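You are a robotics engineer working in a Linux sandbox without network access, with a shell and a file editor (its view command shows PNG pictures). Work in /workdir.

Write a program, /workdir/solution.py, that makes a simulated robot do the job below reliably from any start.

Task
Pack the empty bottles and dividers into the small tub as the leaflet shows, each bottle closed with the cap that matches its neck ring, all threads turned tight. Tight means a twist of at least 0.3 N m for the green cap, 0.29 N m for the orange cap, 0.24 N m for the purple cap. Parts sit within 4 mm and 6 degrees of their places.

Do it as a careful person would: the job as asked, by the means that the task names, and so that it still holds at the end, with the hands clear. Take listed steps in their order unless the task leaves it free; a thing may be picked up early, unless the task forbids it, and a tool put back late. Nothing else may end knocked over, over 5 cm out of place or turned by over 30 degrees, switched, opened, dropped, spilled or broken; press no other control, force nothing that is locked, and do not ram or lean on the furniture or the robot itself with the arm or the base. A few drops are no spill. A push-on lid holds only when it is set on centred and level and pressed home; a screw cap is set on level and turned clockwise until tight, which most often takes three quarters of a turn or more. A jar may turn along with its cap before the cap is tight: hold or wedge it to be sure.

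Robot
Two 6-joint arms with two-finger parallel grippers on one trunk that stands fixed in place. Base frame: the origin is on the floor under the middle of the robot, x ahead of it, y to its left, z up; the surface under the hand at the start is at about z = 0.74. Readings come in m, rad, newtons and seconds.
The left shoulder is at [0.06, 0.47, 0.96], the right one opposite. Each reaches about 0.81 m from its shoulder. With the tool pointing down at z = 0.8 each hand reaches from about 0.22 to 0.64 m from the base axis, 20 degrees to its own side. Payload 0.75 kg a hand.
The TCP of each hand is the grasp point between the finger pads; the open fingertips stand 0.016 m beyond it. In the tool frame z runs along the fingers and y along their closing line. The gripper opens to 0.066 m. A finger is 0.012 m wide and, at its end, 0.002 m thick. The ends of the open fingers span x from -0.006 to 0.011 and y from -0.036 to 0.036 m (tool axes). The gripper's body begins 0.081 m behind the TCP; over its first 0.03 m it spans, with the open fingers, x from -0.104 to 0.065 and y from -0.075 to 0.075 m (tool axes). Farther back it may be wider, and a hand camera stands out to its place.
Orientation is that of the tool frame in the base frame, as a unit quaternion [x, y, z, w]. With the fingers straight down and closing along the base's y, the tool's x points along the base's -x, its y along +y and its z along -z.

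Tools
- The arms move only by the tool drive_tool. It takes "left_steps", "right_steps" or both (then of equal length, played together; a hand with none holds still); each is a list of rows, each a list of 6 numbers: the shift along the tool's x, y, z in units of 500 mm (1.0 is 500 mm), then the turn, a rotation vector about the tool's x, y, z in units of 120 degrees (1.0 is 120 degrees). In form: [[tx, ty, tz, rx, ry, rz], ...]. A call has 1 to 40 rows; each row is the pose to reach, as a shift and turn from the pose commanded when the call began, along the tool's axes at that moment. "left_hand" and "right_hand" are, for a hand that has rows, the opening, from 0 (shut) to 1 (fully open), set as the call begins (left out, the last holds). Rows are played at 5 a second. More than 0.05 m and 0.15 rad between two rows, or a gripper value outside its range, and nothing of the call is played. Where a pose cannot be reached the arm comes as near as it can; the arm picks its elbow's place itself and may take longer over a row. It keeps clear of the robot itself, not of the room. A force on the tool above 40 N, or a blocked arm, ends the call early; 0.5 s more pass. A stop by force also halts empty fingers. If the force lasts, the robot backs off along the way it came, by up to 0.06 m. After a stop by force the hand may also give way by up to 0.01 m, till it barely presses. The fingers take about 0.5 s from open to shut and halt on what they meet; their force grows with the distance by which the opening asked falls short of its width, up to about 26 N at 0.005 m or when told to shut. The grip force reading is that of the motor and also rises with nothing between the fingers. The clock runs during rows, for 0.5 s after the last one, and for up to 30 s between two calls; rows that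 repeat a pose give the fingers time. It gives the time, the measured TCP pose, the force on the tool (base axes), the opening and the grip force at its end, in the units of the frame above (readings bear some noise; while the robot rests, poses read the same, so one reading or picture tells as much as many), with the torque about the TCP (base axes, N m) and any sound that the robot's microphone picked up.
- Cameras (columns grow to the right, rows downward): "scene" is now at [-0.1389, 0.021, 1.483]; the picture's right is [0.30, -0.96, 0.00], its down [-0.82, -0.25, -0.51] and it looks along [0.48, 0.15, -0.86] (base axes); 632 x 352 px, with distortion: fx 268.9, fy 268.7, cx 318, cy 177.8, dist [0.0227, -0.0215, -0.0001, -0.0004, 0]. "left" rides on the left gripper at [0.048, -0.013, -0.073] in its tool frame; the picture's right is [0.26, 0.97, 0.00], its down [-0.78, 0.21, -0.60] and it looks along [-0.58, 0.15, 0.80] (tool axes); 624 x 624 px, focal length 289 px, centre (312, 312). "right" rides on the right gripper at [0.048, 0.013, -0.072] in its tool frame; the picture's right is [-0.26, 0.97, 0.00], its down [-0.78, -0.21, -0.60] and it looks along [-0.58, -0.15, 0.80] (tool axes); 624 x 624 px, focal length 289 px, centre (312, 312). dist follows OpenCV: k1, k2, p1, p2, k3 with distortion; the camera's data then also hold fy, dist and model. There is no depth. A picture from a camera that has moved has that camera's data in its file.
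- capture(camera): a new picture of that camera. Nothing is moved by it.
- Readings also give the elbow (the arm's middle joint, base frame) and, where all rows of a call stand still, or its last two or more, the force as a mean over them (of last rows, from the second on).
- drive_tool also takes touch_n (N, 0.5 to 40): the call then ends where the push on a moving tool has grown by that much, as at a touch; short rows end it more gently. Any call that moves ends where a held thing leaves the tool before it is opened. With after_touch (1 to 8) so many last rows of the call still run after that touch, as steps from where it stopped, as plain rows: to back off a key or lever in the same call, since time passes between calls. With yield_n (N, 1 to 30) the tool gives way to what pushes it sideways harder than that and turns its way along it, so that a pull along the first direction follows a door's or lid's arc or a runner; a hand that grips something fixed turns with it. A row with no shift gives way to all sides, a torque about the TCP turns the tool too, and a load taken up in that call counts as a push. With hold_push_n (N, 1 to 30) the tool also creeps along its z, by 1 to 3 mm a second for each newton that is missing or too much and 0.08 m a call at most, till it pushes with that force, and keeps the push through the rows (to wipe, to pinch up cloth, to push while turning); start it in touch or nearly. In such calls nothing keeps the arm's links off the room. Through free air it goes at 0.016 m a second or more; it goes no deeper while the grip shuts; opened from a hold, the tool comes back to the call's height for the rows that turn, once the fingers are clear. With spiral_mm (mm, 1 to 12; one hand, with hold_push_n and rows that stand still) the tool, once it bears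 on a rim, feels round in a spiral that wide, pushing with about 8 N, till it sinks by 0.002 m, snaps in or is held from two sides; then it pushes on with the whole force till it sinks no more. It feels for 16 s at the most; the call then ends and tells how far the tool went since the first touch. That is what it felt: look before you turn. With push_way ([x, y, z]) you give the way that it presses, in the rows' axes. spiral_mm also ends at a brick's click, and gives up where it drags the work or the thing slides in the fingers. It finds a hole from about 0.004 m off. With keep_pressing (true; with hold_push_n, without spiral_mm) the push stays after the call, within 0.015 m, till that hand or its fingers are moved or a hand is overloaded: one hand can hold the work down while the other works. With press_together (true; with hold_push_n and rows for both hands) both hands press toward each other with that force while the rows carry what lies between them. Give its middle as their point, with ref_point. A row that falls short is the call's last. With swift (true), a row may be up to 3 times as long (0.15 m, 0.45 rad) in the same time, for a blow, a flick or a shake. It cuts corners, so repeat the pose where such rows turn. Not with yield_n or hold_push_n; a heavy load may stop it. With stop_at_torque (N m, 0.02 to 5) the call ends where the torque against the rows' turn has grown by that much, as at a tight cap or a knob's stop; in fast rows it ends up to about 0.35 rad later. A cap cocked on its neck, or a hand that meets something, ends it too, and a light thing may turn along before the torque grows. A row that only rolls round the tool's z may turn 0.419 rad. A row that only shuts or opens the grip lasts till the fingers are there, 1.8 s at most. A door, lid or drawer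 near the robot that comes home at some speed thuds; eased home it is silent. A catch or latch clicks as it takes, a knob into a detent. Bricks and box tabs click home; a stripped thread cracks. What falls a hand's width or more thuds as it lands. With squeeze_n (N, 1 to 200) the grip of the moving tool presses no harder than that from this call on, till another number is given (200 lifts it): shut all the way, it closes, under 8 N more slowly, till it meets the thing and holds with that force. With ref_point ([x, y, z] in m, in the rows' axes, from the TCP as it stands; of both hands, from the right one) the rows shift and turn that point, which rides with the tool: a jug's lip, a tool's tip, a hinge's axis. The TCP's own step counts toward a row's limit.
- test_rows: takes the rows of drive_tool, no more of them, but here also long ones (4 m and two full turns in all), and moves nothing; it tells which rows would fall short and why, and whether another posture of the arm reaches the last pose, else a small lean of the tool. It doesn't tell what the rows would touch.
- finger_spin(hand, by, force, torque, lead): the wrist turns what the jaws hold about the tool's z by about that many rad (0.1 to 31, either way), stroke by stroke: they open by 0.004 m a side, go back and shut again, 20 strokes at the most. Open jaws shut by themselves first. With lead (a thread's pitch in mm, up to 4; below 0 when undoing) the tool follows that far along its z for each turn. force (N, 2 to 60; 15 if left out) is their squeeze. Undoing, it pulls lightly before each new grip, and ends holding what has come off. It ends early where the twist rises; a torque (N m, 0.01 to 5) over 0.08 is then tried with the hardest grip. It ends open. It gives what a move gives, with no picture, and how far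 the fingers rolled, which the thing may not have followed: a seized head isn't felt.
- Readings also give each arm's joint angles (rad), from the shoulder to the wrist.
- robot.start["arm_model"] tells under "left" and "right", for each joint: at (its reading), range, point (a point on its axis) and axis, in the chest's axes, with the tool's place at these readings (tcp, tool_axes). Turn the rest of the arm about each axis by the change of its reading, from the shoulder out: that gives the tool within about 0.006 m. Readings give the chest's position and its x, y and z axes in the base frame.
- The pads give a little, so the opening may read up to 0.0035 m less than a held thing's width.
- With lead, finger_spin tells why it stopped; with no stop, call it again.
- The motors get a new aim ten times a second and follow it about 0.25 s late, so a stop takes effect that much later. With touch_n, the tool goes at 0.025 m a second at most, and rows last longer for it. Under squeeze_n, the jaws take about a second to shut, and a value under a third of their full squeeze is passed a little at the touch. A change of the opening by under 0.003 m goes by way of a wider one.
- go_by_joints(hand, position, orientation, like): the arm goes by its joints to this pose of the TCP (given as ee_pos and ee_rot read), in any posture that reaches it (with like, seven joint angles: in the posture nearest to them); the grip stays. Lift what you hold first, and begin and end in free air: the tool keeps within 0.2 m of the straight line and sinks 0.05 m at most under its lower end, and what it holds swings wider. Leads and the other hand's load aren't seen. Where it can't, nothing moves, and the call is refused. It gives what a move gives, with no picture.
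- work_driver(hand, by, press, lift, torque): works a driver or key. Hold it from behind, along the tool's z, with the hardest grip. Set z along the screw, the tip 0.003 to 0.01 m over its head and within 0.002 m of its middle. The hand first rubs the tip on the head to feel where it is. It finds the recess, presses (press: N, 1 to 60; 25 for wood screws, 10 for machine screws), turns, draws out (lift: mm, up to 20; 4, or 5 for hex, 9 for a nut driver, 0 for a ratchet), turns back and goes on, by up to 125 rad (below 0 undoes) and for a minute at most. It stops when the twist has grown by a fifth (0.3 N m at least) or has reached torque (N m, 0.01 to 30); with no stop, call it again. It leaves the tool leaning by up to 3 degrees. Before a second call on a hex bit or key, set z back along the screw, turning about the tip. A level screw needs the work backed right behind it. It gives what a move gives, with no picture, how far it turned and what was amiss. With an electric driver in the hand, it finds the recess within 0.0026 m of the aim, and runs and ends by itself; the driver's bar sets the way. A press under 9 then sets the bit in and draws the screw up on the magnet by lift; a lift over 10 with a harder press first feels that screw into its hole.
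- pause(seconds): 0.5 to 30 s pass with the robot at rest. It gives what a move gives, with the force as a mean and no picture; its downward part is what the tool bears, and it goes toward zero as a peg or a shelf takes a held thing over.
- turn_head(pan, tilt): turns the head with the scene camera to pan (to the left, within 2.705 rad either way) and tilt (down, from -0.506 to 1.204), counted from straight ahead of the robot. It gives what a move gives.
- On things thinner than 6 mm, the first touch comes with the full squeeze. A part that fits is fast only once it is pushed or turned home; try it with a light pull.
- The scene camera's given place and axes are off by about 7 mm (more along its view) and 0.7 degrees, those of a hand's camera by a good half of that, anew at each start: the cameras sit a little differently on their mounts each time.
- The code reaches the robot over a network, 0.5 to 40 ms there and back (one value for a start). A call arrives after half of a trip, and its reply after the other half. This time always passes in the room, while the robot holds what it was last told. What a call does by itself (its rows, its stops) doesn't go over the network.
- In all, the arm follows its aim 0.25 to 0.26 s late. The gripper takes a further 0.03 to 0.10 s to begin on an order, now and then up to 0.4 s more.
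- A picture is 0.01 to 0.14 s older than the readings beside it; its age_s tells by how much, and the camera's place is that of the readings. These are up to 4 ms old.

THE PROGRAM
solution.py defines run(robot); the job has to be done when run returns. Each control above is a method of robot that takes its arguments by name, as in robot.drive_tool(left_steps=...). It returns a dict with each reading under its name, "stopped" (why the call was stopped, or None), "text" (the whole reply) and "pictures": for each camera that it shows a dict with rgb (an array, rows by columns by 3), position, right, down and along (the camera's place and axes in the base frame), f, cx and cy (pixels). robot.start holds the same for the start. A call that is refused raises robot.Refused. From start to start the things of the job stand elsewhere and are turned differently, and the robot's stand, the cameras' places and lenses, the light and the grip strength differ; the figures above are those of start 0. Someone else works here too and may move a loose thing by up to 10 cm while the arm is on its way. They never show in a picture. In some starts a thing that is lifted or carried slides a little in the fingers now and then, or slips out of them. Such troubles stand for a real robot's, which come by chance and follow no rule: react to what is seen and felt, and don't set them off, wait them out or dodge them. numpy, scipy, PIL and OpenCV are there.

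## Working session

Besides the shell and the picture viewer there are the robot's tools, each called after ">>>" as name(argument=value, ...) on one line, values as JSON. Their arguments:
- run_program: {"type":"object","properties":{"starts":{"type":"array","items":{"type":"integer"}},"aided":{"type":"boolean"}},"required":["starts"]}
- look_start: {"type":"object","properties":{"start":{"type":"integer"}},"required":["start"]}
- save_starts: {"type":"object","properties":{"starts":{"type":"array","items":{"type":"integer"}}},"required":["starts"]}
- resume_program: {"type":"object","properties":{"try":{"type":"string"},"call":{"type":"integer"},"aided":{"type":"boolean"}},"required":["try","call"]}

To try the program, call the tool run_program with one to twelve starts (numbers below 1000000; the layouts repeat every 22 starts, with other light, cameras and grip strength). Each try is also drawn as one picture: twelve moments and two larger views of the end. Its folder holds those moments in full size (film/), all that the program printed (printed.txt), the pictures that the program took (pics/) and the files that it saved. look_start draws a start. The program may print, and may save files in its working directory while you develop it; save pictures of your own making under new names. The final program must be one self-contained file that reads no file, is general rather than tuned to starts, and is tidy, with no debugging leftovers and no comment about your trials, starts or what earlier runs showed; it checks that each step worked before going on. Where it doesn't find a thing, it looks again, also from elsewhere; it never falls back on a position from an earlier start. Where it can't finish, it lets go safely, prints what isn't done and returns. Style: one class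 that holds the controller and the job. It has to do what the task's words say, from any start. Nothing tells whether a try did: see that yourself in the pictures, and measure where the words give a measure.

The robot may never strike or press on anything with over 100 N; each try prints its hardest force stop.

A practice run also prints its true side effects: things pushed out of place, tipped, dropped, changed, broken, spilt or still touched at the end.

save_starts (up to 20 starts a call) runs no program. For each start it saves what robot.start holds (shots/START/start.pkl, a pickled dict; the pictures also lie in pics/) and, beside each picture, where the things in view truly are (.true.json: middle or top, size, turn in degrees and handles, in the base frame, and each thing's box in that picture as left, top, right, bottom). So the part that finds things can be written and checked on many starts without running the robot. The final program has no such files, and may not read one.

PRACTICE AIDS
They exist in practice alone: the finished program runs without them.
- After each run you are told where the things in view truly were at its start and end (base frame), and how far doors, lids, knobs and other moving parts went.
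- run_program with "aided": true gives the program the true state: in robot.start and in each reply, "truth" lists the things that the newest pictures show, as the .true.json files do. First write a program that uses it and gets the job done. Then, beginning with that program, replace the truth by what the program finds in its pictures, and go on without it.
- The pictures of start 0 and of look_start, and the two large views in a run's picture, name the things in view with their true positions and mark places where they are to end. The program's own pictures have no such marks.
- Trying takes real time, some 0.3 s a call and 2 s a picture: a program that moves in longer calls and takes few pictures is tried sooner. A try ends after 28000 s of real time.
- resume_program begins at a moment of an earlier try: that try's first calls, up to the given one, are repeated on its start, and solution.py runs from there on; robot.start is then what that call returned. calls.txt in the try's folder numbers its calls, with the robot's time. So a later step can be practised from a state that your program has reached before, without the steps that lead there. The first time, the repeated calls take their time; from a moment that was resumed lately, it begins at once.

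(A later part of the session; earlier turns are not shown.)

```bash
cd /workdir && wc -l src/*.py && cat build.py && cat src/a_geometry.py src/b_things.py
```

```text
  175 src/a_geometry.py
   86 src/b_things.py
  224 src/c_pictures.py
   79 src/d_search.py
   36 src/k_class.py
  248 src/m_motion.py
  212 src/n_seeing.py
  150 src/p_handling.py
  135 src/q_tub.py
   16 src/r_dividers.py
   15 src/s_bottles.py
   85 src/t_caps.py
   79 src/z_dev.py
 1540 total
import sys,glob,re
# usage: build.py final | build.py dev [tail.py]
parts=sorted(glob.glob('/workdir/src/[a-y]_*.py')); mode=sys.argv[1]
txt=''
for p in parts:
    s=open(p).read().rstrip('\n')+'\n'
    txt+=('\n' if s.startswith('    ') else '\n\n' if txt else '')+s
if mode=='final':
    txt=''.join(l for l in txt.splitlines(True) if not l.rstrip().endswith('#dev'))
    txt=txt.replace('Refused as why:','Refused:')
    txt+='\n\n'+open('/workdir/src/z_run.py').read()
else:
    txt+='\n\n'+open('/workdir/src/z_dev.py').read()
    open('/workdir/lib.py','w').write(txt)
    if len(sys.argv)>2: txt+='\n\n'+open(sys.argv[2]).read()
if mode=='final' or len(sys.argv)>2: open('/workdir/solution.py','w').write(txt)
"""Packs dividers and bottles into the tub in the leaflet's order, then screws the caps on tight."""
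import itertools
from types import SimpleNamespace

import cv2
import numpy as np
from scipy import ndimage, sparse
from scipy.sparse import csgraph
from scipy.spatial.transform import Rotation

norm, rad = np.linalg.norm, np.radians
X, Y, Z = np.eye(3)

# ---- The robot ----
SIDE = {'left': 1, 'right': -1}
OTHER = {'left': 'right', 'right': 'left'}
SHOULDER = {hand: np.array([0.06, 0.47 * side, 0.96]) for hand, side in SIDE.items()}
UPPER_ARM, FOREARM, WRIST_TO_TCP = np.array([0.0595, 0, 0.3]), 0.3, 0.1998
JOINT_LOW = np.array([-3.054, -1.815, 0.035, -3.054, -1.8326, -3.054])
JOINT_HIGH = np.array([3.054, 1.2217, 3.1067, 3.054, 2.199, 3.054])
REACH = 0.583  # farther from the shoulder, the wrist is too near the stretched arm
FULL_OPENING = 0.066
ARM_SPREAD = np.repeat([0.025, 0.025, 0.0008, 0.005], 3)  # how far joint readings and camera mounts may be off
CAMERA_SPREAD = np.repeat([0.001, 0.004], 3)  # and what then remains unknown of a camera's pose


def turn(axis, angle):
    """Poses (4 x 4, batched like angle) that turn about axis 0, 1 or 2."""
    angle = np.asarray(angle, float)
    pose = np.tile(np.eye(4), angle.shape + (1, 1))
    i, j = (axis + 1) % 3, (axis + 2) % 3
    pose[..., i, i] = pose[..., j, j] = np.cos(angle)
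    pose[..., j, i] = np.sin(angle)
    pose[..., i, j] = -np.sin(angle)
    return pose


def shift(x=0.0, y=0.0, z=0.0):
    """Poses that shift; the three parts may be arrays."""
    step = np.stack(np.broadcast_arrays(x, y, z), -1)
    pose = np.tile(np.eye(4), step.shape[:-1] + (1, 1))
    pose[..., :3, 3] = step
    return pose


def flat(x, y, yaw, z=0.0):
    """Level poses at a place and heading."""
    return shift(x, y, z) @ turn(2, yaw)


def tool(yaw, pitch=0.0, roll=0.0):
    """Tool attitudes: straight down at pitch 0, else leaning so that the fingers point toward yaw."""
    return turn(2, yaw) @ turn(1, np.pi - np.asarray(pitch)) @ turn(2, roll)


def invert(pose):
    return np.linalg.inv(pose)


def carry(pose, points):
    """Points (n x 3) moved by one pose or by a batch of poses."""
    return points @ np.swapaxes(pose[..., :3, :3], -1, -2) + pose[..., None, :3, 3]


def twist(step):
    """The pose for a shift and a rotation vector."""
    pose = shift(*step[:3])
    pose[:3, :3] = Rotation.from_rotvec(step[3:]).as_matrix()
    return pose


def untwist(pose):
    return np.concatenate([pose[..., :3, 3], Rotation.from_matrix(pose[..., :3, :3]).as_rotvec()], -1)


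def between(start, end, count):
    """Poses along the straight way from start (left out) to end."""
    step = untwist(invert(start) @ end)
    return np.array([start @ twist(step * k / count) for k in range(1, count + 1)])


def wrap(angle, period=2 * np.pi):
    return (angle + period / 2) % period - period / 2


def heading(vector):
    return np.arctan2(vector[..., 1], vector[..., 0])


def grid(*values):
    """All combinations of the values, as one flat array for each."""
    return [axis.ravel() for axis in np.meshgrid(*values, indexing='ij')]


def links(hand, joints):
    """The poses of elbow, wrist and tool."""
    sign, q = -SIDE[hand], np.moveaxis(np.asarray(joints), -1, 0)
    elbow = shift(*SHOULDER[hand]) @ turn(2, sign * q[0]) @ turn(1, q[1]) @ shift(*UPPER_ARM) @ turn(1, q[2])
    wrist = elbow @ shift(z=FOREARM) @ turn(2, sign * q[3]) @ turn(1, q[4])
    return elbow, wrist, wrist @ turn(2, sign * q[5]) @ shift(z=WRIST_TO_TCP)


def forward(hand, joints):
    return links(hand, joints)[2]


def inverse(hand, pose):
    """Joint angles for both postures of the wrist (first axis), and the wrist's distance from the shoulder."""
    sign = -SIDE[hand]
    wrist = pose[..., :3, 3] - WRIST_TO_TCP * pose[..., :3, 2] - SHOULDER[hand]
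    span, upper, kink = norm(wrist, axis=-1), norm(UPPER_ARM), np.arctan2(UPPER_ARM[0], UPPER_ARM[2])
    bend = np.arccos(np.clip((span ** 2 - upper ** 2 - FOREARM ** 2) / (2 * upper * FOREARM), -1, 1))
    waist = heading(wrist)
    shoulder = (np.arctan2(norm(wrist[..., :2], axis=-1), wrist[..., 2]) - kink
                - np.arctan2(FOREARM * np.sin(bend), upper + FOREARM * np.cos(bend)))
    rest = turn(1, -shoulder - bend - kink) @ turn(2, -waist) @ pose
    return np.array([np.stack([sign * waist, shoulder, bend + kink,
                               sign * np.arctan2(flip * rest[..., 1, 2], flip * rest[..., 0, 2]),
                               flip * np.arccos(np.clip(rest[..., 2, 2], -1, 1)),
                               sign * np.arctan2(flip * rest[..., 2, 1], -flip * rest[..., 2, 0])], -1)
                     for flip in (1, -1)]), span


def nearest_joints(hand, pose, like):
    options = inverse(hand, pose)[0]
    options = np.where(abs(options - like) > np.pi, like + wrap(options - like), options)
    return options[abs(options - like).sum(1).argmin()]


def lag(hand, joints, way):
    """How far the soft joints rest from their command after moving each its way (-1, 0 or 1)."""
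    elbow, wrist, tip = links(hand, joints)
    out = turn(2, -SIDE[hand] * joints[0])[:3, 0]
    load = out @ (8.2 * elbow[:3, 3] + 11.4 * wrist[:3, 3] - 19.6 * SHOULDER[hand] + 0.7 * tip[:3, 2])
    droop = 0.7 * np.cross(tip[:3, 2], -Z)
    sag = [0, 3 + 3.1 * load, 6.5, -15 * SIDE[hand] * droop @ elbow[:3, 2], 8 * droop @ wrist[:3, 1], 0]
    friction = [3, 8 + 1.75 * abs(load), 7.5, 3, 5, 3]
    return 0.001 * (np.array(sag) - way * np.array(friction))


def hand_balls(opening):
    """Balls (x, y, z, radius, in the tool frame) that outline the gripper."""
    depth = np.linspace(0.015, -0.069, 9)
    known = [-0.07, -0.055, -0.04, -0.02, 0.0, 0.015]
    back, front, inner, outer = (np.interp(depth, known, values) / 1000 for values in (
        [-19, -27, -23, -14, -6, -2], [19, 28, 22, 14, 11, 7], [9, 8, 6, 4, 1, 0], [28, 29, 27, 19, 10, 2]))
    fingers = [np.c_[x, side * (opening / 2 + y), depth, 0 * depth] for side in (1, -1)
               for x, y in ((back, inner), (front, inner), (back, outer), (front, outer), ((back + front) / 2, outer))]
    rail = [[0, y, -0.09, 0.015] for y in np.linspace(-0.063, 0.063, 7)]
    cameras = [[x, y, z, size] for y in (-0.012, 0.012)
               for x, z, size in ((0.048, -0.081, 0.013), (-0.085, -0.11, 0.022), (-0.055, -0.115, 0.022))]
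    wrist = [[0, 0, z, 0.036] for z in (-0.115, -0.155, -0.2)]
    return np.vstack(fingers + [rail, cameras, wrist])


def block(pose, half, radius=0.0):
    """A solid: a box with its upright edges grown by radius (a cylinder, where it has no width)."""
    return invert(pose), np.array(half, float), radius


def rod(start, end, radius):
    along = (end - start) / norm(end - start)
    pose = shift(*(start + end) / 2) @ turn(2, heading(along)) @ turn(1, np.arccos(np.clip(along[2], -1, 1)))
    return block(pose, [0, 0, norm(end - start) / 2], radius)


def gap(points, solids):
    """The distance from each point to the nearest solid, below zero inside of one."""
    least = np.full(points.shape[:-1], np.inf)
    for to_local, half, radius in solids:
        x, y, z = np.moveaxis(abs(points @ to_local[:3, :3].T + to_local[:3, 3]) - half, -1, 0)
        side = np.hypot(np.maximum(x, 0), np.maximum(y, 0)) + np.minimum(np.maximum(x, y), 0) - radius
        outside = np.hypot(np.maximum(side, 0), np.maximum(z, 0))
        least = np.minimum(least, outside + np.minimum(np.maximum(side, z), 0))
    return least
# ---- The things ----
TABLE = 0.74
RIM, FLOOR = 0.09, 0.004  # heights on the tub
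TUB_HALF = np.array([0.103, 0.0705])
WALL = np.array([0.0975, 0.065])  # middle of the tub's walls
CELL = np.array([0.0652, 0.0326])
RIB = 0.0326
DIVIDER_LENGTH, DIVIDER_HEIGHT = {'long': 0.189, 'short': 0.124}, 0.096
RACK_PITCH, RACK_FLOOR = 0.0355, 0.008
BOTTLE_HALF, BOTTLE_RADIUS = 0.094, 0.027  # a bottle's x runs from its middle to its neck
CAP_RADIUS, CAP_HEIGHT = 0.0155, 0.015
LEAFLET_HALF = 0.21
COLUMNS = ('green', 'orange', 'purple')  # the leaflet's order, from one end of the tub to the other
TIGHT = {'green': 0.30, 'orange': 0.29, 'purple': 0.24}
UPRIGHT = turn(1, -np.pi / 2)


def make(kind, sort, place, pose=None):
    """A thing; place is a word for where it is."""
    return SimpleNamespace(kind=kind, sort=sort, place=place, pose=pose)


def resting(kind, place):
    """The pose of a thing that lies at this place (x, y, yaw) on the table."""
    return flat(*place, TABLE + {'bottle': BOTTLE_RADIUS, 'cap': CAP_HEIGHT / 2}.get(kind, 0))


def freedom(thing, slide, spin):
    """How far, along and about its own axes, a thing that rests on something may be off."""
    if thing.kind == 'bottle' and thing.pose[2, 0] > 0.7:
        return np.array([0, slide, slide, 0, 0, 0])
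    return np.array([slide, slide, 0, 0, 0, spin * (thing.kind != 'cap')])


def solids_of(thing):
    pose = thing.pose
    if thing.kind == 'leaflet':
        return [block(pose @ turn(1, 0.2) @ shift(0.1, 0, 0.18), [0.1, LEAFLET_HALF, 0.2])]
    if thing.kind == 'tub':
        return [block(pose @ shift(*(side * (WALL + 0.002) * axis), RIM / 2), [*np.where(axis, 0.004, TUB_HALF), RIM / 2])
                for side in (1, -1) for axis in np.eye(2)]
    if thing.kind == 'divider':
        return [block(pose, [DIVIDER_LENGTH[thing.sort] / 2, 0.003, DIVIDER_HEIGHT / 2])]
    if thing.kind == 'rack':
        return [block(pose @ shift(z=0.012), [0.036, 0.052, 0.012])]
    if thing.kind == 'cap':
        return [block(pose, [0, 0, CAP_HEIGHT / 2], CAP_RADIUS)]
    return [rod(*carry(pose, np.outer(ends, X)), radius)
            for ends, radius in (((-0.094, 0.045), 0.028), ((0.045, 0.06), 0.023), ((0.06, 0.094), 0.015))]


def balls_of(thing):
    """Balls (x, y, z, radius, in its own frame) that outline a thing."""
    if thing.kind == 'divider':
        half = DIVIDER_LENGTH[thing.sort] / 2
        return np.array([[x, 0, z, 0.003] for x in np.linspace(-half, half, 11) for z in (-0.045, 0, 0.045)])
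    if thing.kind == 'rack':
        return np.array([[x, y, 0.012, 0.012] for x in np.linspace(-0.026, 0.026, 4) for y in np.linspace(-0.042, 0.042, 5)])
    if thing.kind == 'cap':
        return np.array([[0.009 * np.cos(a), 0.009 * np.sin(a), 0, 0.007] for a in np.arange(6) * np.pi / 3])
    return np.array([[x, 0, 0, 0.028] for x in np.linspace(-0.068, 0.035, 6)] + [[0.06, 0, 0, 0.018], [0.08, 0, 0, 0.015]])


def placed_balls(thing, pose):
    balls = balls_of(thing)
    return np.c_[carry(pose, balls[:, :3]), balls[:, 3]]


def tub_room(places, balls):
    """For places of the tub (x, y, yaw), the room to the nearest of the balls, seen from above."""
    room, cos, sin = np.full(places.shape[:-1], 1.0), np.cos(places[..., 2]), np.sin(places[..., 2])
    for x, y, _, radius in balls:
        dx, dy = x - places[..., 0], y - places[..., 1]
        a, b = abs(cos * dx + sin * dy) - TUB_HALF[0] - 0.004, abs(cos * dy - sin * dx) - TUB_HALF[1]
        room = np.minimum(room, np.hypot(np.maximum(a, 0), np.maximum(b, 0)) + np.minimum(np.maximum(a, b), 0) - radius)
    return room


def place_of(pose):
    """x, y and yaw of a level pose."""
    return np.array([pose[0, 3], pose[1, 3], heading(pose[:3, 0])])


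def above(poses, *heights):
    """Paths (n x steps) that pass each of the poses at these heights over it."""
    return shift(z=np.array(heights)) @ poses[:, None]
```

```bash
cd /workdir && cat src/c_pictures.py src/d_search.py src/k_class.py
```

```text
# ---- Pictures ----
TINTS = {  # hue and its spread in degrees, and the saturation that counts in full
    'green': (76, 16, 0.3), 'orange': (17, 13, 0.35), 'purple': (276, 22, 0.22), 'blue': (227, 15, 0.35),
    'lime': (110, 65, 0.12), 'peach': (10, 42, 0.16), 'cherry': (325, 28, 0.1)}
LABELS = {'green': ('lime', -0.046, 0.027), 'orange': ('peach', -0.05, 0.026), 'purple': ('cherry', -0.018, 0.034)}
SURVEY = np.array([  # the left tool's place, yaw, pitch and roll for pictures of the whole table in many postures
    [0.49, 0.38, 0.98, -80, 60, 170], [0.31, 0.22, 1.08, -80, 50, 170], [0.45, 0.48, 1.02, -20, 50, 135],
    [0.33, 0.06, 1.02, -10, 20, -90], [0.54, 0.26, 1.06, -80, 40, -135], [0.25, 0.24, 1.00, -90, -30, 0],
    [0.36, 0.30, 1.02, 0, 0, 0], [0.47, 0.26, 1.00, 80, 30, 170], [0.41, 0.20, 1.02, 80, 30, -170],
    [0.34, 0.02, 0.98, 30, 70, -135], [0.46, 0.38, 1.02, 90, -10, 135]])
FINGERTIP = np.array([[8.6, 32.5, 16], [-1.4, 32.5, 16], [-11, 34.7, -15], [15.3, 45, -15]]) / 1000  # corners, when open
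SURE = {'tub': 0.55, 'divider': 0.55, 'cap': 0.7, 'bottle': 0.5}  # the share of its edges by which a thing is known
STEP = 0.0005
ACROSS = STEP * np.arange(-36, 37)  # where a picture is sampled across an edge


def camera_pose(picture):
    pose = shift(*picture['position'])
    pose[:3, :3] = Rotation.from_matrix(np.array([picture[key] for key in ('right', 'down', 'along')]).T).as_matrix()
    return pose


def unit(vectors):
    return vectors / np.maximum(norm(vectors, axis=-1, keepdims=True), 1e-9)


def project(picture, points):
    local = (points - picture.pose[:3, 3]) @ picture.pose[:3, :3]
    return local[..., :2] / np.maximum(local[..., 2:], 1e-3) * picture.focal + picture.centre


def sample(image, pixels):
    """The image at pixels (rows x columns x 2), zero outside of it."""
    return cv2.remap(image, np.clip(pixels, -9, 9999).astype(np.float32), None, cv2.INTER_LINEAR)


def free_of_fingers(picture, lens, opening):
    """A mask of the picture, zero where the hand's own fingers are."""
    view, free = SimpleNamespace(pose=lens, focal=picture.focal, centre=picture.centre), np.zeros(picture.rgb.shape[:2], np.uint8)
    free[2:-2, 2:-2] = 1
    finger = np.vstack([hand_balls(opening)[:45, :3], [0.028, opening / 2 + 0.045, -0.04]])
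    for side in (1, -1):
        pixels = project(view, finger[finger[:, 2] > -0.06] * [1, side, 1])
        cv2.fillConvexPoly(free, cv2.convexHull(np.clip(pixels, -9999, 9999).astype(np.int32)), 0)
    return cv2.erode(free, np.ones((9, 9)))


def colours_at(picture, points):
    return sample(picture.rgb, project(picture, points)).astype(np.float32) * picture.gain


def chroma(colours):
    """Hue and saturation as one complex number."""
    red, green, blue = np.moveaxis(colours, -1, 0)
    return (red - (green + blue) / 2 + 0.866j * (green - blue)) / ((red + green + blue) / 3 + 10)


def tint(chromas, name):
    """How much of the named colour there is, from 0 to 1."""
    hue, spread, full = TINTS[name]
    strength = abs(chromas) + 1e-6
    off = (1 - (chromas * complex(np.exp(-1j * rad(hue)))).real / strength) / float(1 - np.cos(rad(spread)))
    return np.minimum(strength / full, 1) * np.exp(-np.minimum(off * off, 20))


def hidden(eye, points, solids):
    """Which of the points lie behind one of the solids, taken as boxes."""
    behind = np.zeros(len(points), bool)
    for to_local, half, radius in solids:
        start, size = carry(to_local, eye[None]), half + [0.9 * radius, 0.9 * radius, 0]
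        ends = (np.array([-size, size])[:, None] - start) / (carry(to_local, points) - start + 1e-9)
        behind |= np.maximum(ends.min(0).max(1), 0) < np.minimum(ends.max(0).min(1), 0.985)
    return behind


def cap_place(picture, ray):
    """Where a cap lies that is seen along this ray (in the camera's frame)."""
    way = picture.pose[:3, :3] @ ray
    return picture.pose[:3, 3] + way * (picture.pose[2, 3] - TABLE - CAP_HEIGHT / 2) / max(-way[2], 0.01)


def cap_blobs(picture):
    """Colour and ray of all that looks like a cap on the table."""
    colours = cv2.blur(picture.rgb, (3, 3)).astype(np.float32) * picture.gain
    chromas, blobs = chroma(colours), []
    for colour in COLUMNS:
        mask = cv2.morphologyEx((tint(chromas, colour) > 0.55).astype(np.uint8), cv2.MORPH_OPEN, np.ones((3, 3)))
        count, labels, stats, centres = cv2.connectedComponentsWithStats(mask)
        for k in np.flatnonzero(stats[1:, 4] > 120) + 1:
            ray = unit(np.r_[(centres[k] - picture.centre) / picture.focal, 1])
            way, distance = picture.pose[:3, :3] @ ray, norm(cap_place(picture, ray) - picture.pose[:3, 3])
            area = CAP_RADIUS * (-np.pi * CAP_RADIUS * way[2] + 2 * CAP_HEIGHT * norm(way[:2]))
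            if distance > 0.6 or not 0.7 < stats[k, 4] * ray[2] ** 3 * (distance / picture.focal) ** 2 / area < 1.35:
                continue
            blob = (labels == k).astype(np.uint8)
            around = (cv2.dilate(blob, np.ones((13, 13))) > cv2.dilate(blob, np.ones((7, 7))))
            if picture.free[around].all() and np.percentile(abs(chromas[around]), 80) < 0.16:
                blobs.append((colour, ray))
    return blobs


# ---- Outlines ----
def lathe(*profile):
    """Points on circles round the x axis, each given by its x and its radius."""
    angle = np.arange(24) * np.pi / 12
    return np.vstack([np.c_[0 * angle + x, radius * np.cos(angle), radius * np.sin(angle)] for x, radius in profile])


def corners(*half):
    return np.array(list(itertools.product((-1, 1), repeat=3))) * half


def parts_of(thing):
    """What shows of a thing: points, colour, and the width of the band through them (0 for their convex hull)."""
    if thing.kind == 'tub':
        bend = [np.array([x, y]) * (0.094, 0.0615) + 0.006 * np.array([np.cos(angle), np.sin(angle)])
                for quarter, (x, y) in enumerate(((1, 1), (-1, 1), (-1, -1), (1, -1)))
                for angle in (quarter + np.array([0, 0.5, 1])) * np.pi / 2]
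        return [(np.c_[bend, np.full(12, 0.088)], None, 0.006)]
    if thing.kind == 'fingers':
        return [(FINGERTIP * [1, side, 1], None, 0) for side in (1, -1)]
    if thing.kind == 'divider':
        return [(corners(DIVIDER_LENGTH[thing.sort] / 2, 0.002, DIVIDER_HEIGHT / 2), 'blue', 0)]
    if thing.kind == 'cap':
        return [(lathe((-CAP_HEIGHT / 2, CAP_RADIUS), (CAP_HEIGHT / 2, CAP_RADIUS))[:, ::-1], thing.sort, 0)]
    _, low, high = LABELS[thing.sort]
    body = lathe((-0.094, 0.022), (-0.088, 0.027), (0.032, 0.027), (0.045, 0.0245), (0.056, 0.02), (0.065, 0.014))
    return [(lathe((0.0805, 0.0145)), thing.sort, 0.003), (body, None, 0),
            (lathe((low, 0.0273), (high, 0.0273)), None, 0), (lathe((0.068, 0.0125), (0.094, 0.0125)), None, 0)]


def outline(vertices, eye, band):
    """Points along a band or round a hull as seen from the eye, the way along it and the way out across it."""
    middle = vertices.mean(0)
    if not band:
        local = carry(rod(eye, middle, 0)[0], vertices)
        depth = local[:, 2:] + norm(middle - eye) / 2
        vertices = vertices[cv2.convexHull((local[:, :2] / np.maximum(depth, 0.005)).astype(np.float32), returnPoints=False)[:, 0]]
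    sides = np.roll(vertices, -1, 0) - vertices
    ends = np.cumsum(norm(sides, axis=1))
    places = np.linspace(0, ends[-1], int(np.clip(ends[-1] / 0.006, 24, 90)), endpoint=False) + 0.001
    k = np.searchsorted(ends, places)
    along = unit(sides[k])
    points = vertices[k] + sides[k] - (ends[k] - places)[:, None] * along
    out = unit(np.cross(along, points - eye))
    return points, along, out * np.sign(((points - middle) * out).sum(1))[:, None]


def edge_strength(colours, colour, width):
    """For rows of colours across an edge or a band: how much each sample looks like it, from 0 to 1."""
    def at(values, offset, blur):
        values = ndimage.gaussian_filter1d(values, blur / STEP, axis=1, mode='nearest')
        return values[:, np.clip(np.arange(len(ACROSS)) + round(offset / STEP), 0, len(ACROSS) - 1)]

    light = np.log(colours + 25)
    if width:
        amount = tint(chroma(colours), colour) if colour else 5 * light.mean(-1)
        middle, (inner, outer) = at(amount, 0, width / 4), (at(amount, side * 0.9 * width, width / 4) for side in (-1, 1))
        rise = np.maximum(middle - (inner + outer) / 2 - 0.25 * abs(inner - outer), 0)
        return rise / (rise + 0.4)
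    step = norm(at(light, STEP, STEP) - at(light, -STEP, STEP), axis=-1)
    step /= step + 0.15
    if colour is None:
        return 0.6 * step
    amount = tint(chroma(colours), colour)
    return step * np.clip(1.5 * (at(amount, -0.0015, STEP) - at(amount, 0.0015, STEP)), 0, 1)


def trace_edges(thing, picture, solids):
    """Samples the picture across those edges of the thing that it should show."""
    eye, found = (invert(thing.pose) @ picture.pose)[:3, 3], []
    for vertices, colour, width in parts_of(thing):
        points, along, out = outline(vertices, eye, width)
        world = carry(thing.pose, points)
        seen = sample(picture.free, project(picture, world[None]))[0] > 0
        seen[seen] = ~hidden(picture.pose[:3, 3], world[seen], solids + picture.other_arm)
        if seen.any():
            rows = carry(thing.pose, points[seen, None] + ACROSS[:, None] * out[seen, None])
            colours = sum(colours_at(picture, rows + offset * (along[seen] @ thing.pose[:3, :3].T)[:, None])
                          for offset in (-0.001, 0, 0.001)) / 3
            strength = edge_strength(colours, colour, width) * sample(picture.free, project(picture, rows))
            found.append((points[seen], out[seen], strength, np.full(seen.sum(), colour is not None)))
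    if found:
        points, out, strength, tinted = map(np.concatenate, zip(*found))
        return SimpleNamespace(thing=thing, picture=picture, points=points, out=out, strength=strength, tinted=tinted)


def best_shift(traces, spread, random):
    """The move of the thing, within about this spread, that lays its edges on the strongest ones in the pictures."""
    slopes = np.vstack([np.c_[trace.out, np.cross(trace.points, trace.out)] for trace in traces]) * spread / STEP
    strength, rows = np.vstack([trace.strength for trace in traces]), np.arange(len(slopes))
    leaders, scatter = np.zeros((1, 6)), 1.0
    for blur, count in ((4, 900), (3, 400), (2, 300), (1.5, 200)):
        table = np.pad(ndimage.gaussian_filter1d(strength, blur, axis=1, mode='constant'), ((0, 0), (1, 1)))
        moves = np.vstack([leaders, leaders[random.integers(len(leaders), size=count)] + random.normal(0, scatter, (count, 6))])
        moves *= np.asarray(spread) > 0
        columns = np.clip(moves @ slopes.T + len(ACROSS) / 2 + 1, 0, len(ACROSS) + 1).astype(int)
        score = table[rows, columns].mean(1) * np.exp(-0.012 * (moves ** 2).sum(1))
        leaders, scatter = moves[np.argsort(-score)[:10]], scatter * 0.4
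    return twist(leaders[0] * spread)


def sight_of(trace, reach):
    """Takes the strongest edge near each of the traced points as seen."""
    strength = trace.strength
    k = np.clip((strength * np.exp(-0.5 * (ACROSS / reach) ** 2)).argmax(1), 2, len(ACROSS) - 3)
    rows = np.arange(len(k))
    k += np.array([strength[rows, k + j] for j in (-1, 0, 1)]).argmax(0) - 1
    before, peak, after = (strength[rows, k + j] for j in (-1, 0, 1))
    offset = ACROSS[k] + STEP * np.clip(0.5 * (after - before) / np.maximum(2 * peak - before - after, 1e-6), -0.5, 0.5)
    to_camera = invert(trace.picture.pose) @ trace.thing.pose
    rays, out = unit(carry(to_camera, trace.points + offset[:, None] * trace.out)), trace.out @ to_camera[:3, :3].T
    trace.planes = unit(out - (out * rays).sum(1, keepdims=True) * rays)
    trace.weights, trace.match = np.where(peak > 0.15, peak, 0), (peak > 0.2) & (abs(offset) < 0.0015)
    trace.offset = offset  #dev
    return trace


def quality(sights):
    """The share of a thing's edges that were found; the coloured ones count as much as all the others."""
    if not sights:
        return 0.0
    match, tinted = (np.concatenate([getattr(sight, key) for sight in sights]) for key in ('match', 'tinted'))
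    return float(np.mean([match[group].sum() / (group.sum() + 3) for group in (tinted, ~tinted) if group.any()]))
# ---- Searching the table ----
PIXEL = 0.003  # of a view from above


def top_view(pictures, height, centre=(0.53, 0.0), half=(0.37, 0.66)):
    """What the pictures together show of a level plane: colour, light, texture and bright lines."""
    x, y = (middle + np.arange(-size, size, PIXEL) for middle, size in zip(centre, half))
    points, total, weight = np.stack(np.meshgrid(x, y, height, indexing='ij'), -1)[:, :, 0], 0, 1e-6
    for picture in pictures:
        rays, pixels = points - picture.pose[:3, 3], project(picture, points)
        share = cv2.erode(sample(picture.free, pixels), np.ones((3, 3))) * rays[..., 2] ** 4 / (rays ** 2).sum(-1) ** 3
        colours = sample(picture.rgb, pixels) * picture.gain
        light = np.log(colours.mean(-1) + 25)
        detail = light - cv2.GaussianBlur(light, (0, 0), 1.6)
        texture = np.minimum(8 * np.sqrt(cv2.GaussianBlur(detail ** 2, (0, 0), 1)), 1)
        lines = np.clip(12 * cv2.GaussianBlur(detail, (0, 0), 0.6), 0, 1)
        total, weight = total + share[..., None] * np.dstack([colours, light, texture, lines]), weight + share
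    maps = (total / weight[..., None]).astype(np.float32)
    return SimpleNamespace(points=points, chroma=chroma(maps[..., :3]), light=maps[..., 3], texture=maps[..., 4],
                           lines=maps[..., 5], seen=weight > 0.05)


def pattern(kind, sort, view):
    """How a thing shows from above: its size, and maps with the areas where they are high and where low."""
    def inside(x, y, half_x, half_y, grow=0.0):
        return (abs(x) < half_x + grow) & (abs(y) < half_y + grow)

    def around(area, near, far):
        return lambda x, y: area(x, y, far) & ~area(x, y, near)

    def disc(x, y, grow=0.0):
        return np.hypot(x, y) < CAP_RADIUS + grow

    def bottle(x, y, grow=0.0):
        return inside(x, y, BOTTLE_HALF, np.interp(x, [0.035, 0.068], [BOTTLE_RADIUS, 0.014]), grow)

    def label(x, y):
        return bottle(x, y) & (x > LABELS[sort][1]) & (x < LABELS[sort][2])

    def rim(x, y, grow=0.0):
        return inside(x, y, *TUB_HALF, grow)

    def dividers(x, y, grow=0.0):
        return sum(inside(x, y - k * RACK_PITCH, DIVIDER_LENGTH[sort] / 2, 0.003, grow)
                   for k, sort in ((1, 'long'), (0, 'short'), (-1, 'short'))) > 0

    def sheet(x, y, grow=0.0):
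        return inside(x - 0.03, y, 0.03, LEAFLET_HALF, grow) & (x < 0.06)

    if kind == 'cap':
        return 0.03, [(tint(view.chroma, sort), disc, around(disc, 0.004, 0.012))]
    if kind == 'bottle':
        return 0.11, [(view.texture, bottle, around(bottle, 0.004, 0.012)),
                      (tint(view.chroma, LABELS[sort][0]), label, lambda x, y: bottle(x, y, 0.01) & ~label(x, y))]
    if kind == 'tub':
        return 0.14, [(view.lines, around(rim, -0.006, 0), lambda x, y: around(rim, -0.015, 0.009)(x, y) & ~around(rim, -0.009, 0.003)(x, y))]
    if kind == 'rack':
        return 0.13, [(2 * abs(view.chroma) * tint(view.chroma, 'blue'), dividers, around(dividers, 0.006, 0.015))]
    return 0.26, [(view.light, sheet, around(sheet, 0.002, 0.025)),
                  (view.texture, around(sheet, -0.005, 0.005), around(sheet, 0.012, 0.025))]


def search(kind, sort, view, yaws, allowed):
    """The likeliest places (x, y, yaw) of a thing within the allowed part of the view, with their scores."""
    size, terms = pattern(kind, sort, view)
    offsets = PIXEL * np.arange(-round(size / PIXEL), round(size / PIXEL) + 1)
    x, y = np.meshgrid(offsets, offsets, indexing='ij')
    best, best_yaw = np.zeros(view.light.shape), np.zeros(view.light.shape)
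    for yaw in yaws:
        local, score = (x * np.cos(yaw) + y * np.sin(yaw), y * np.cos(yaw) - x * np.sin(yaw)), allowed & view.seen
        for values, high, low in terms:
            high, low = high(*local), low(*local)
            kernel = (high / high.sum() - low / low.sum()).astype(np.float32)
            contrast = cv2.filter2D(values.astype(np.float32), -1, kernel, borderType=cv2.BORDER_REPLICATE)
            score = score * np.maximum(contrast, 0) ** (1 / len(terms))
        best, best_yaw = np.maximum(best, score), np.where(score > best, yaw, best_yaw)
    rows, columns = np.nonzero((best == ndimage.maximum_filter(best, 15)) & (best > 0.1))
    order = np.argsort(-best[rows, columns])[:3]
    return [(np.array([*view.points[i, j, :2], best_yaw[i, j]]), best[i, j]) for i, j in zip(rows[order], columns[order])]
class Packer:
    """The controller of both arms, what is known of the table, and the job."""

    def __init__(self, robot):
        self.robot, self.state = robot, robot.start
        self.random = np.random.default_rng(0)
        self.arm = {hand: SimpleNamespace(offset=np.zeros(6), seat=np.eye(4), mount=np.eye(4),
                                          gain=np.ones(3, np.float32), load=None, held=None) for hand in SIDE}
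        for hand in SIDE:
            self.forget_command(hand)
            self.arm[hand].lens = invert(self.read_pose(hand)) @ camera_pose(robot.start['pictures'][hand])
        self.things, self.tub, self.rack = [], None, None
        self.edge, self.back = 0.3, 0.7  # x of the table's near edge and of the leaflet's foot
        self.capper = self.holder = self.station = None
        self.forward = 1  # the end of the tub that takes the first colour

    def all(self, kind, **wanted):
        return [thing for thing in self.things
                if thing.kind == kind and all(getattr(thing, key) == value for key, value in wanted.items())]

    def cargo(self, thing):
        """What sits in the thing and moves with it."""
        return [other for other in self.things if other.place == thing.kind]

    def solids(self, *skip):
        """The table, what is stored at its back, and the things that no hand holds."""
        fixed = [block(shift(z=TABLE - 0.5), [2, 2, 0.5]), block(shift(self.back + 0.55, 0, TABLE), [0.5, 2, 0.12])]
        return fixed + [solid for thing in self.things for solid in solids_of(thing)
                        if thing.place not in ('hand', 'lost') and not any(thing is other for other in skip)]

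    def set_tub(self, pose):
        """Notes where the tub is; what sits in it goes along."""
        for thing in self.things:
            if thing.place == 'tub':
                thing.pose = pose @ invert(self.tub.pose) @ thing.pose
        self.tub.pose = pose
```

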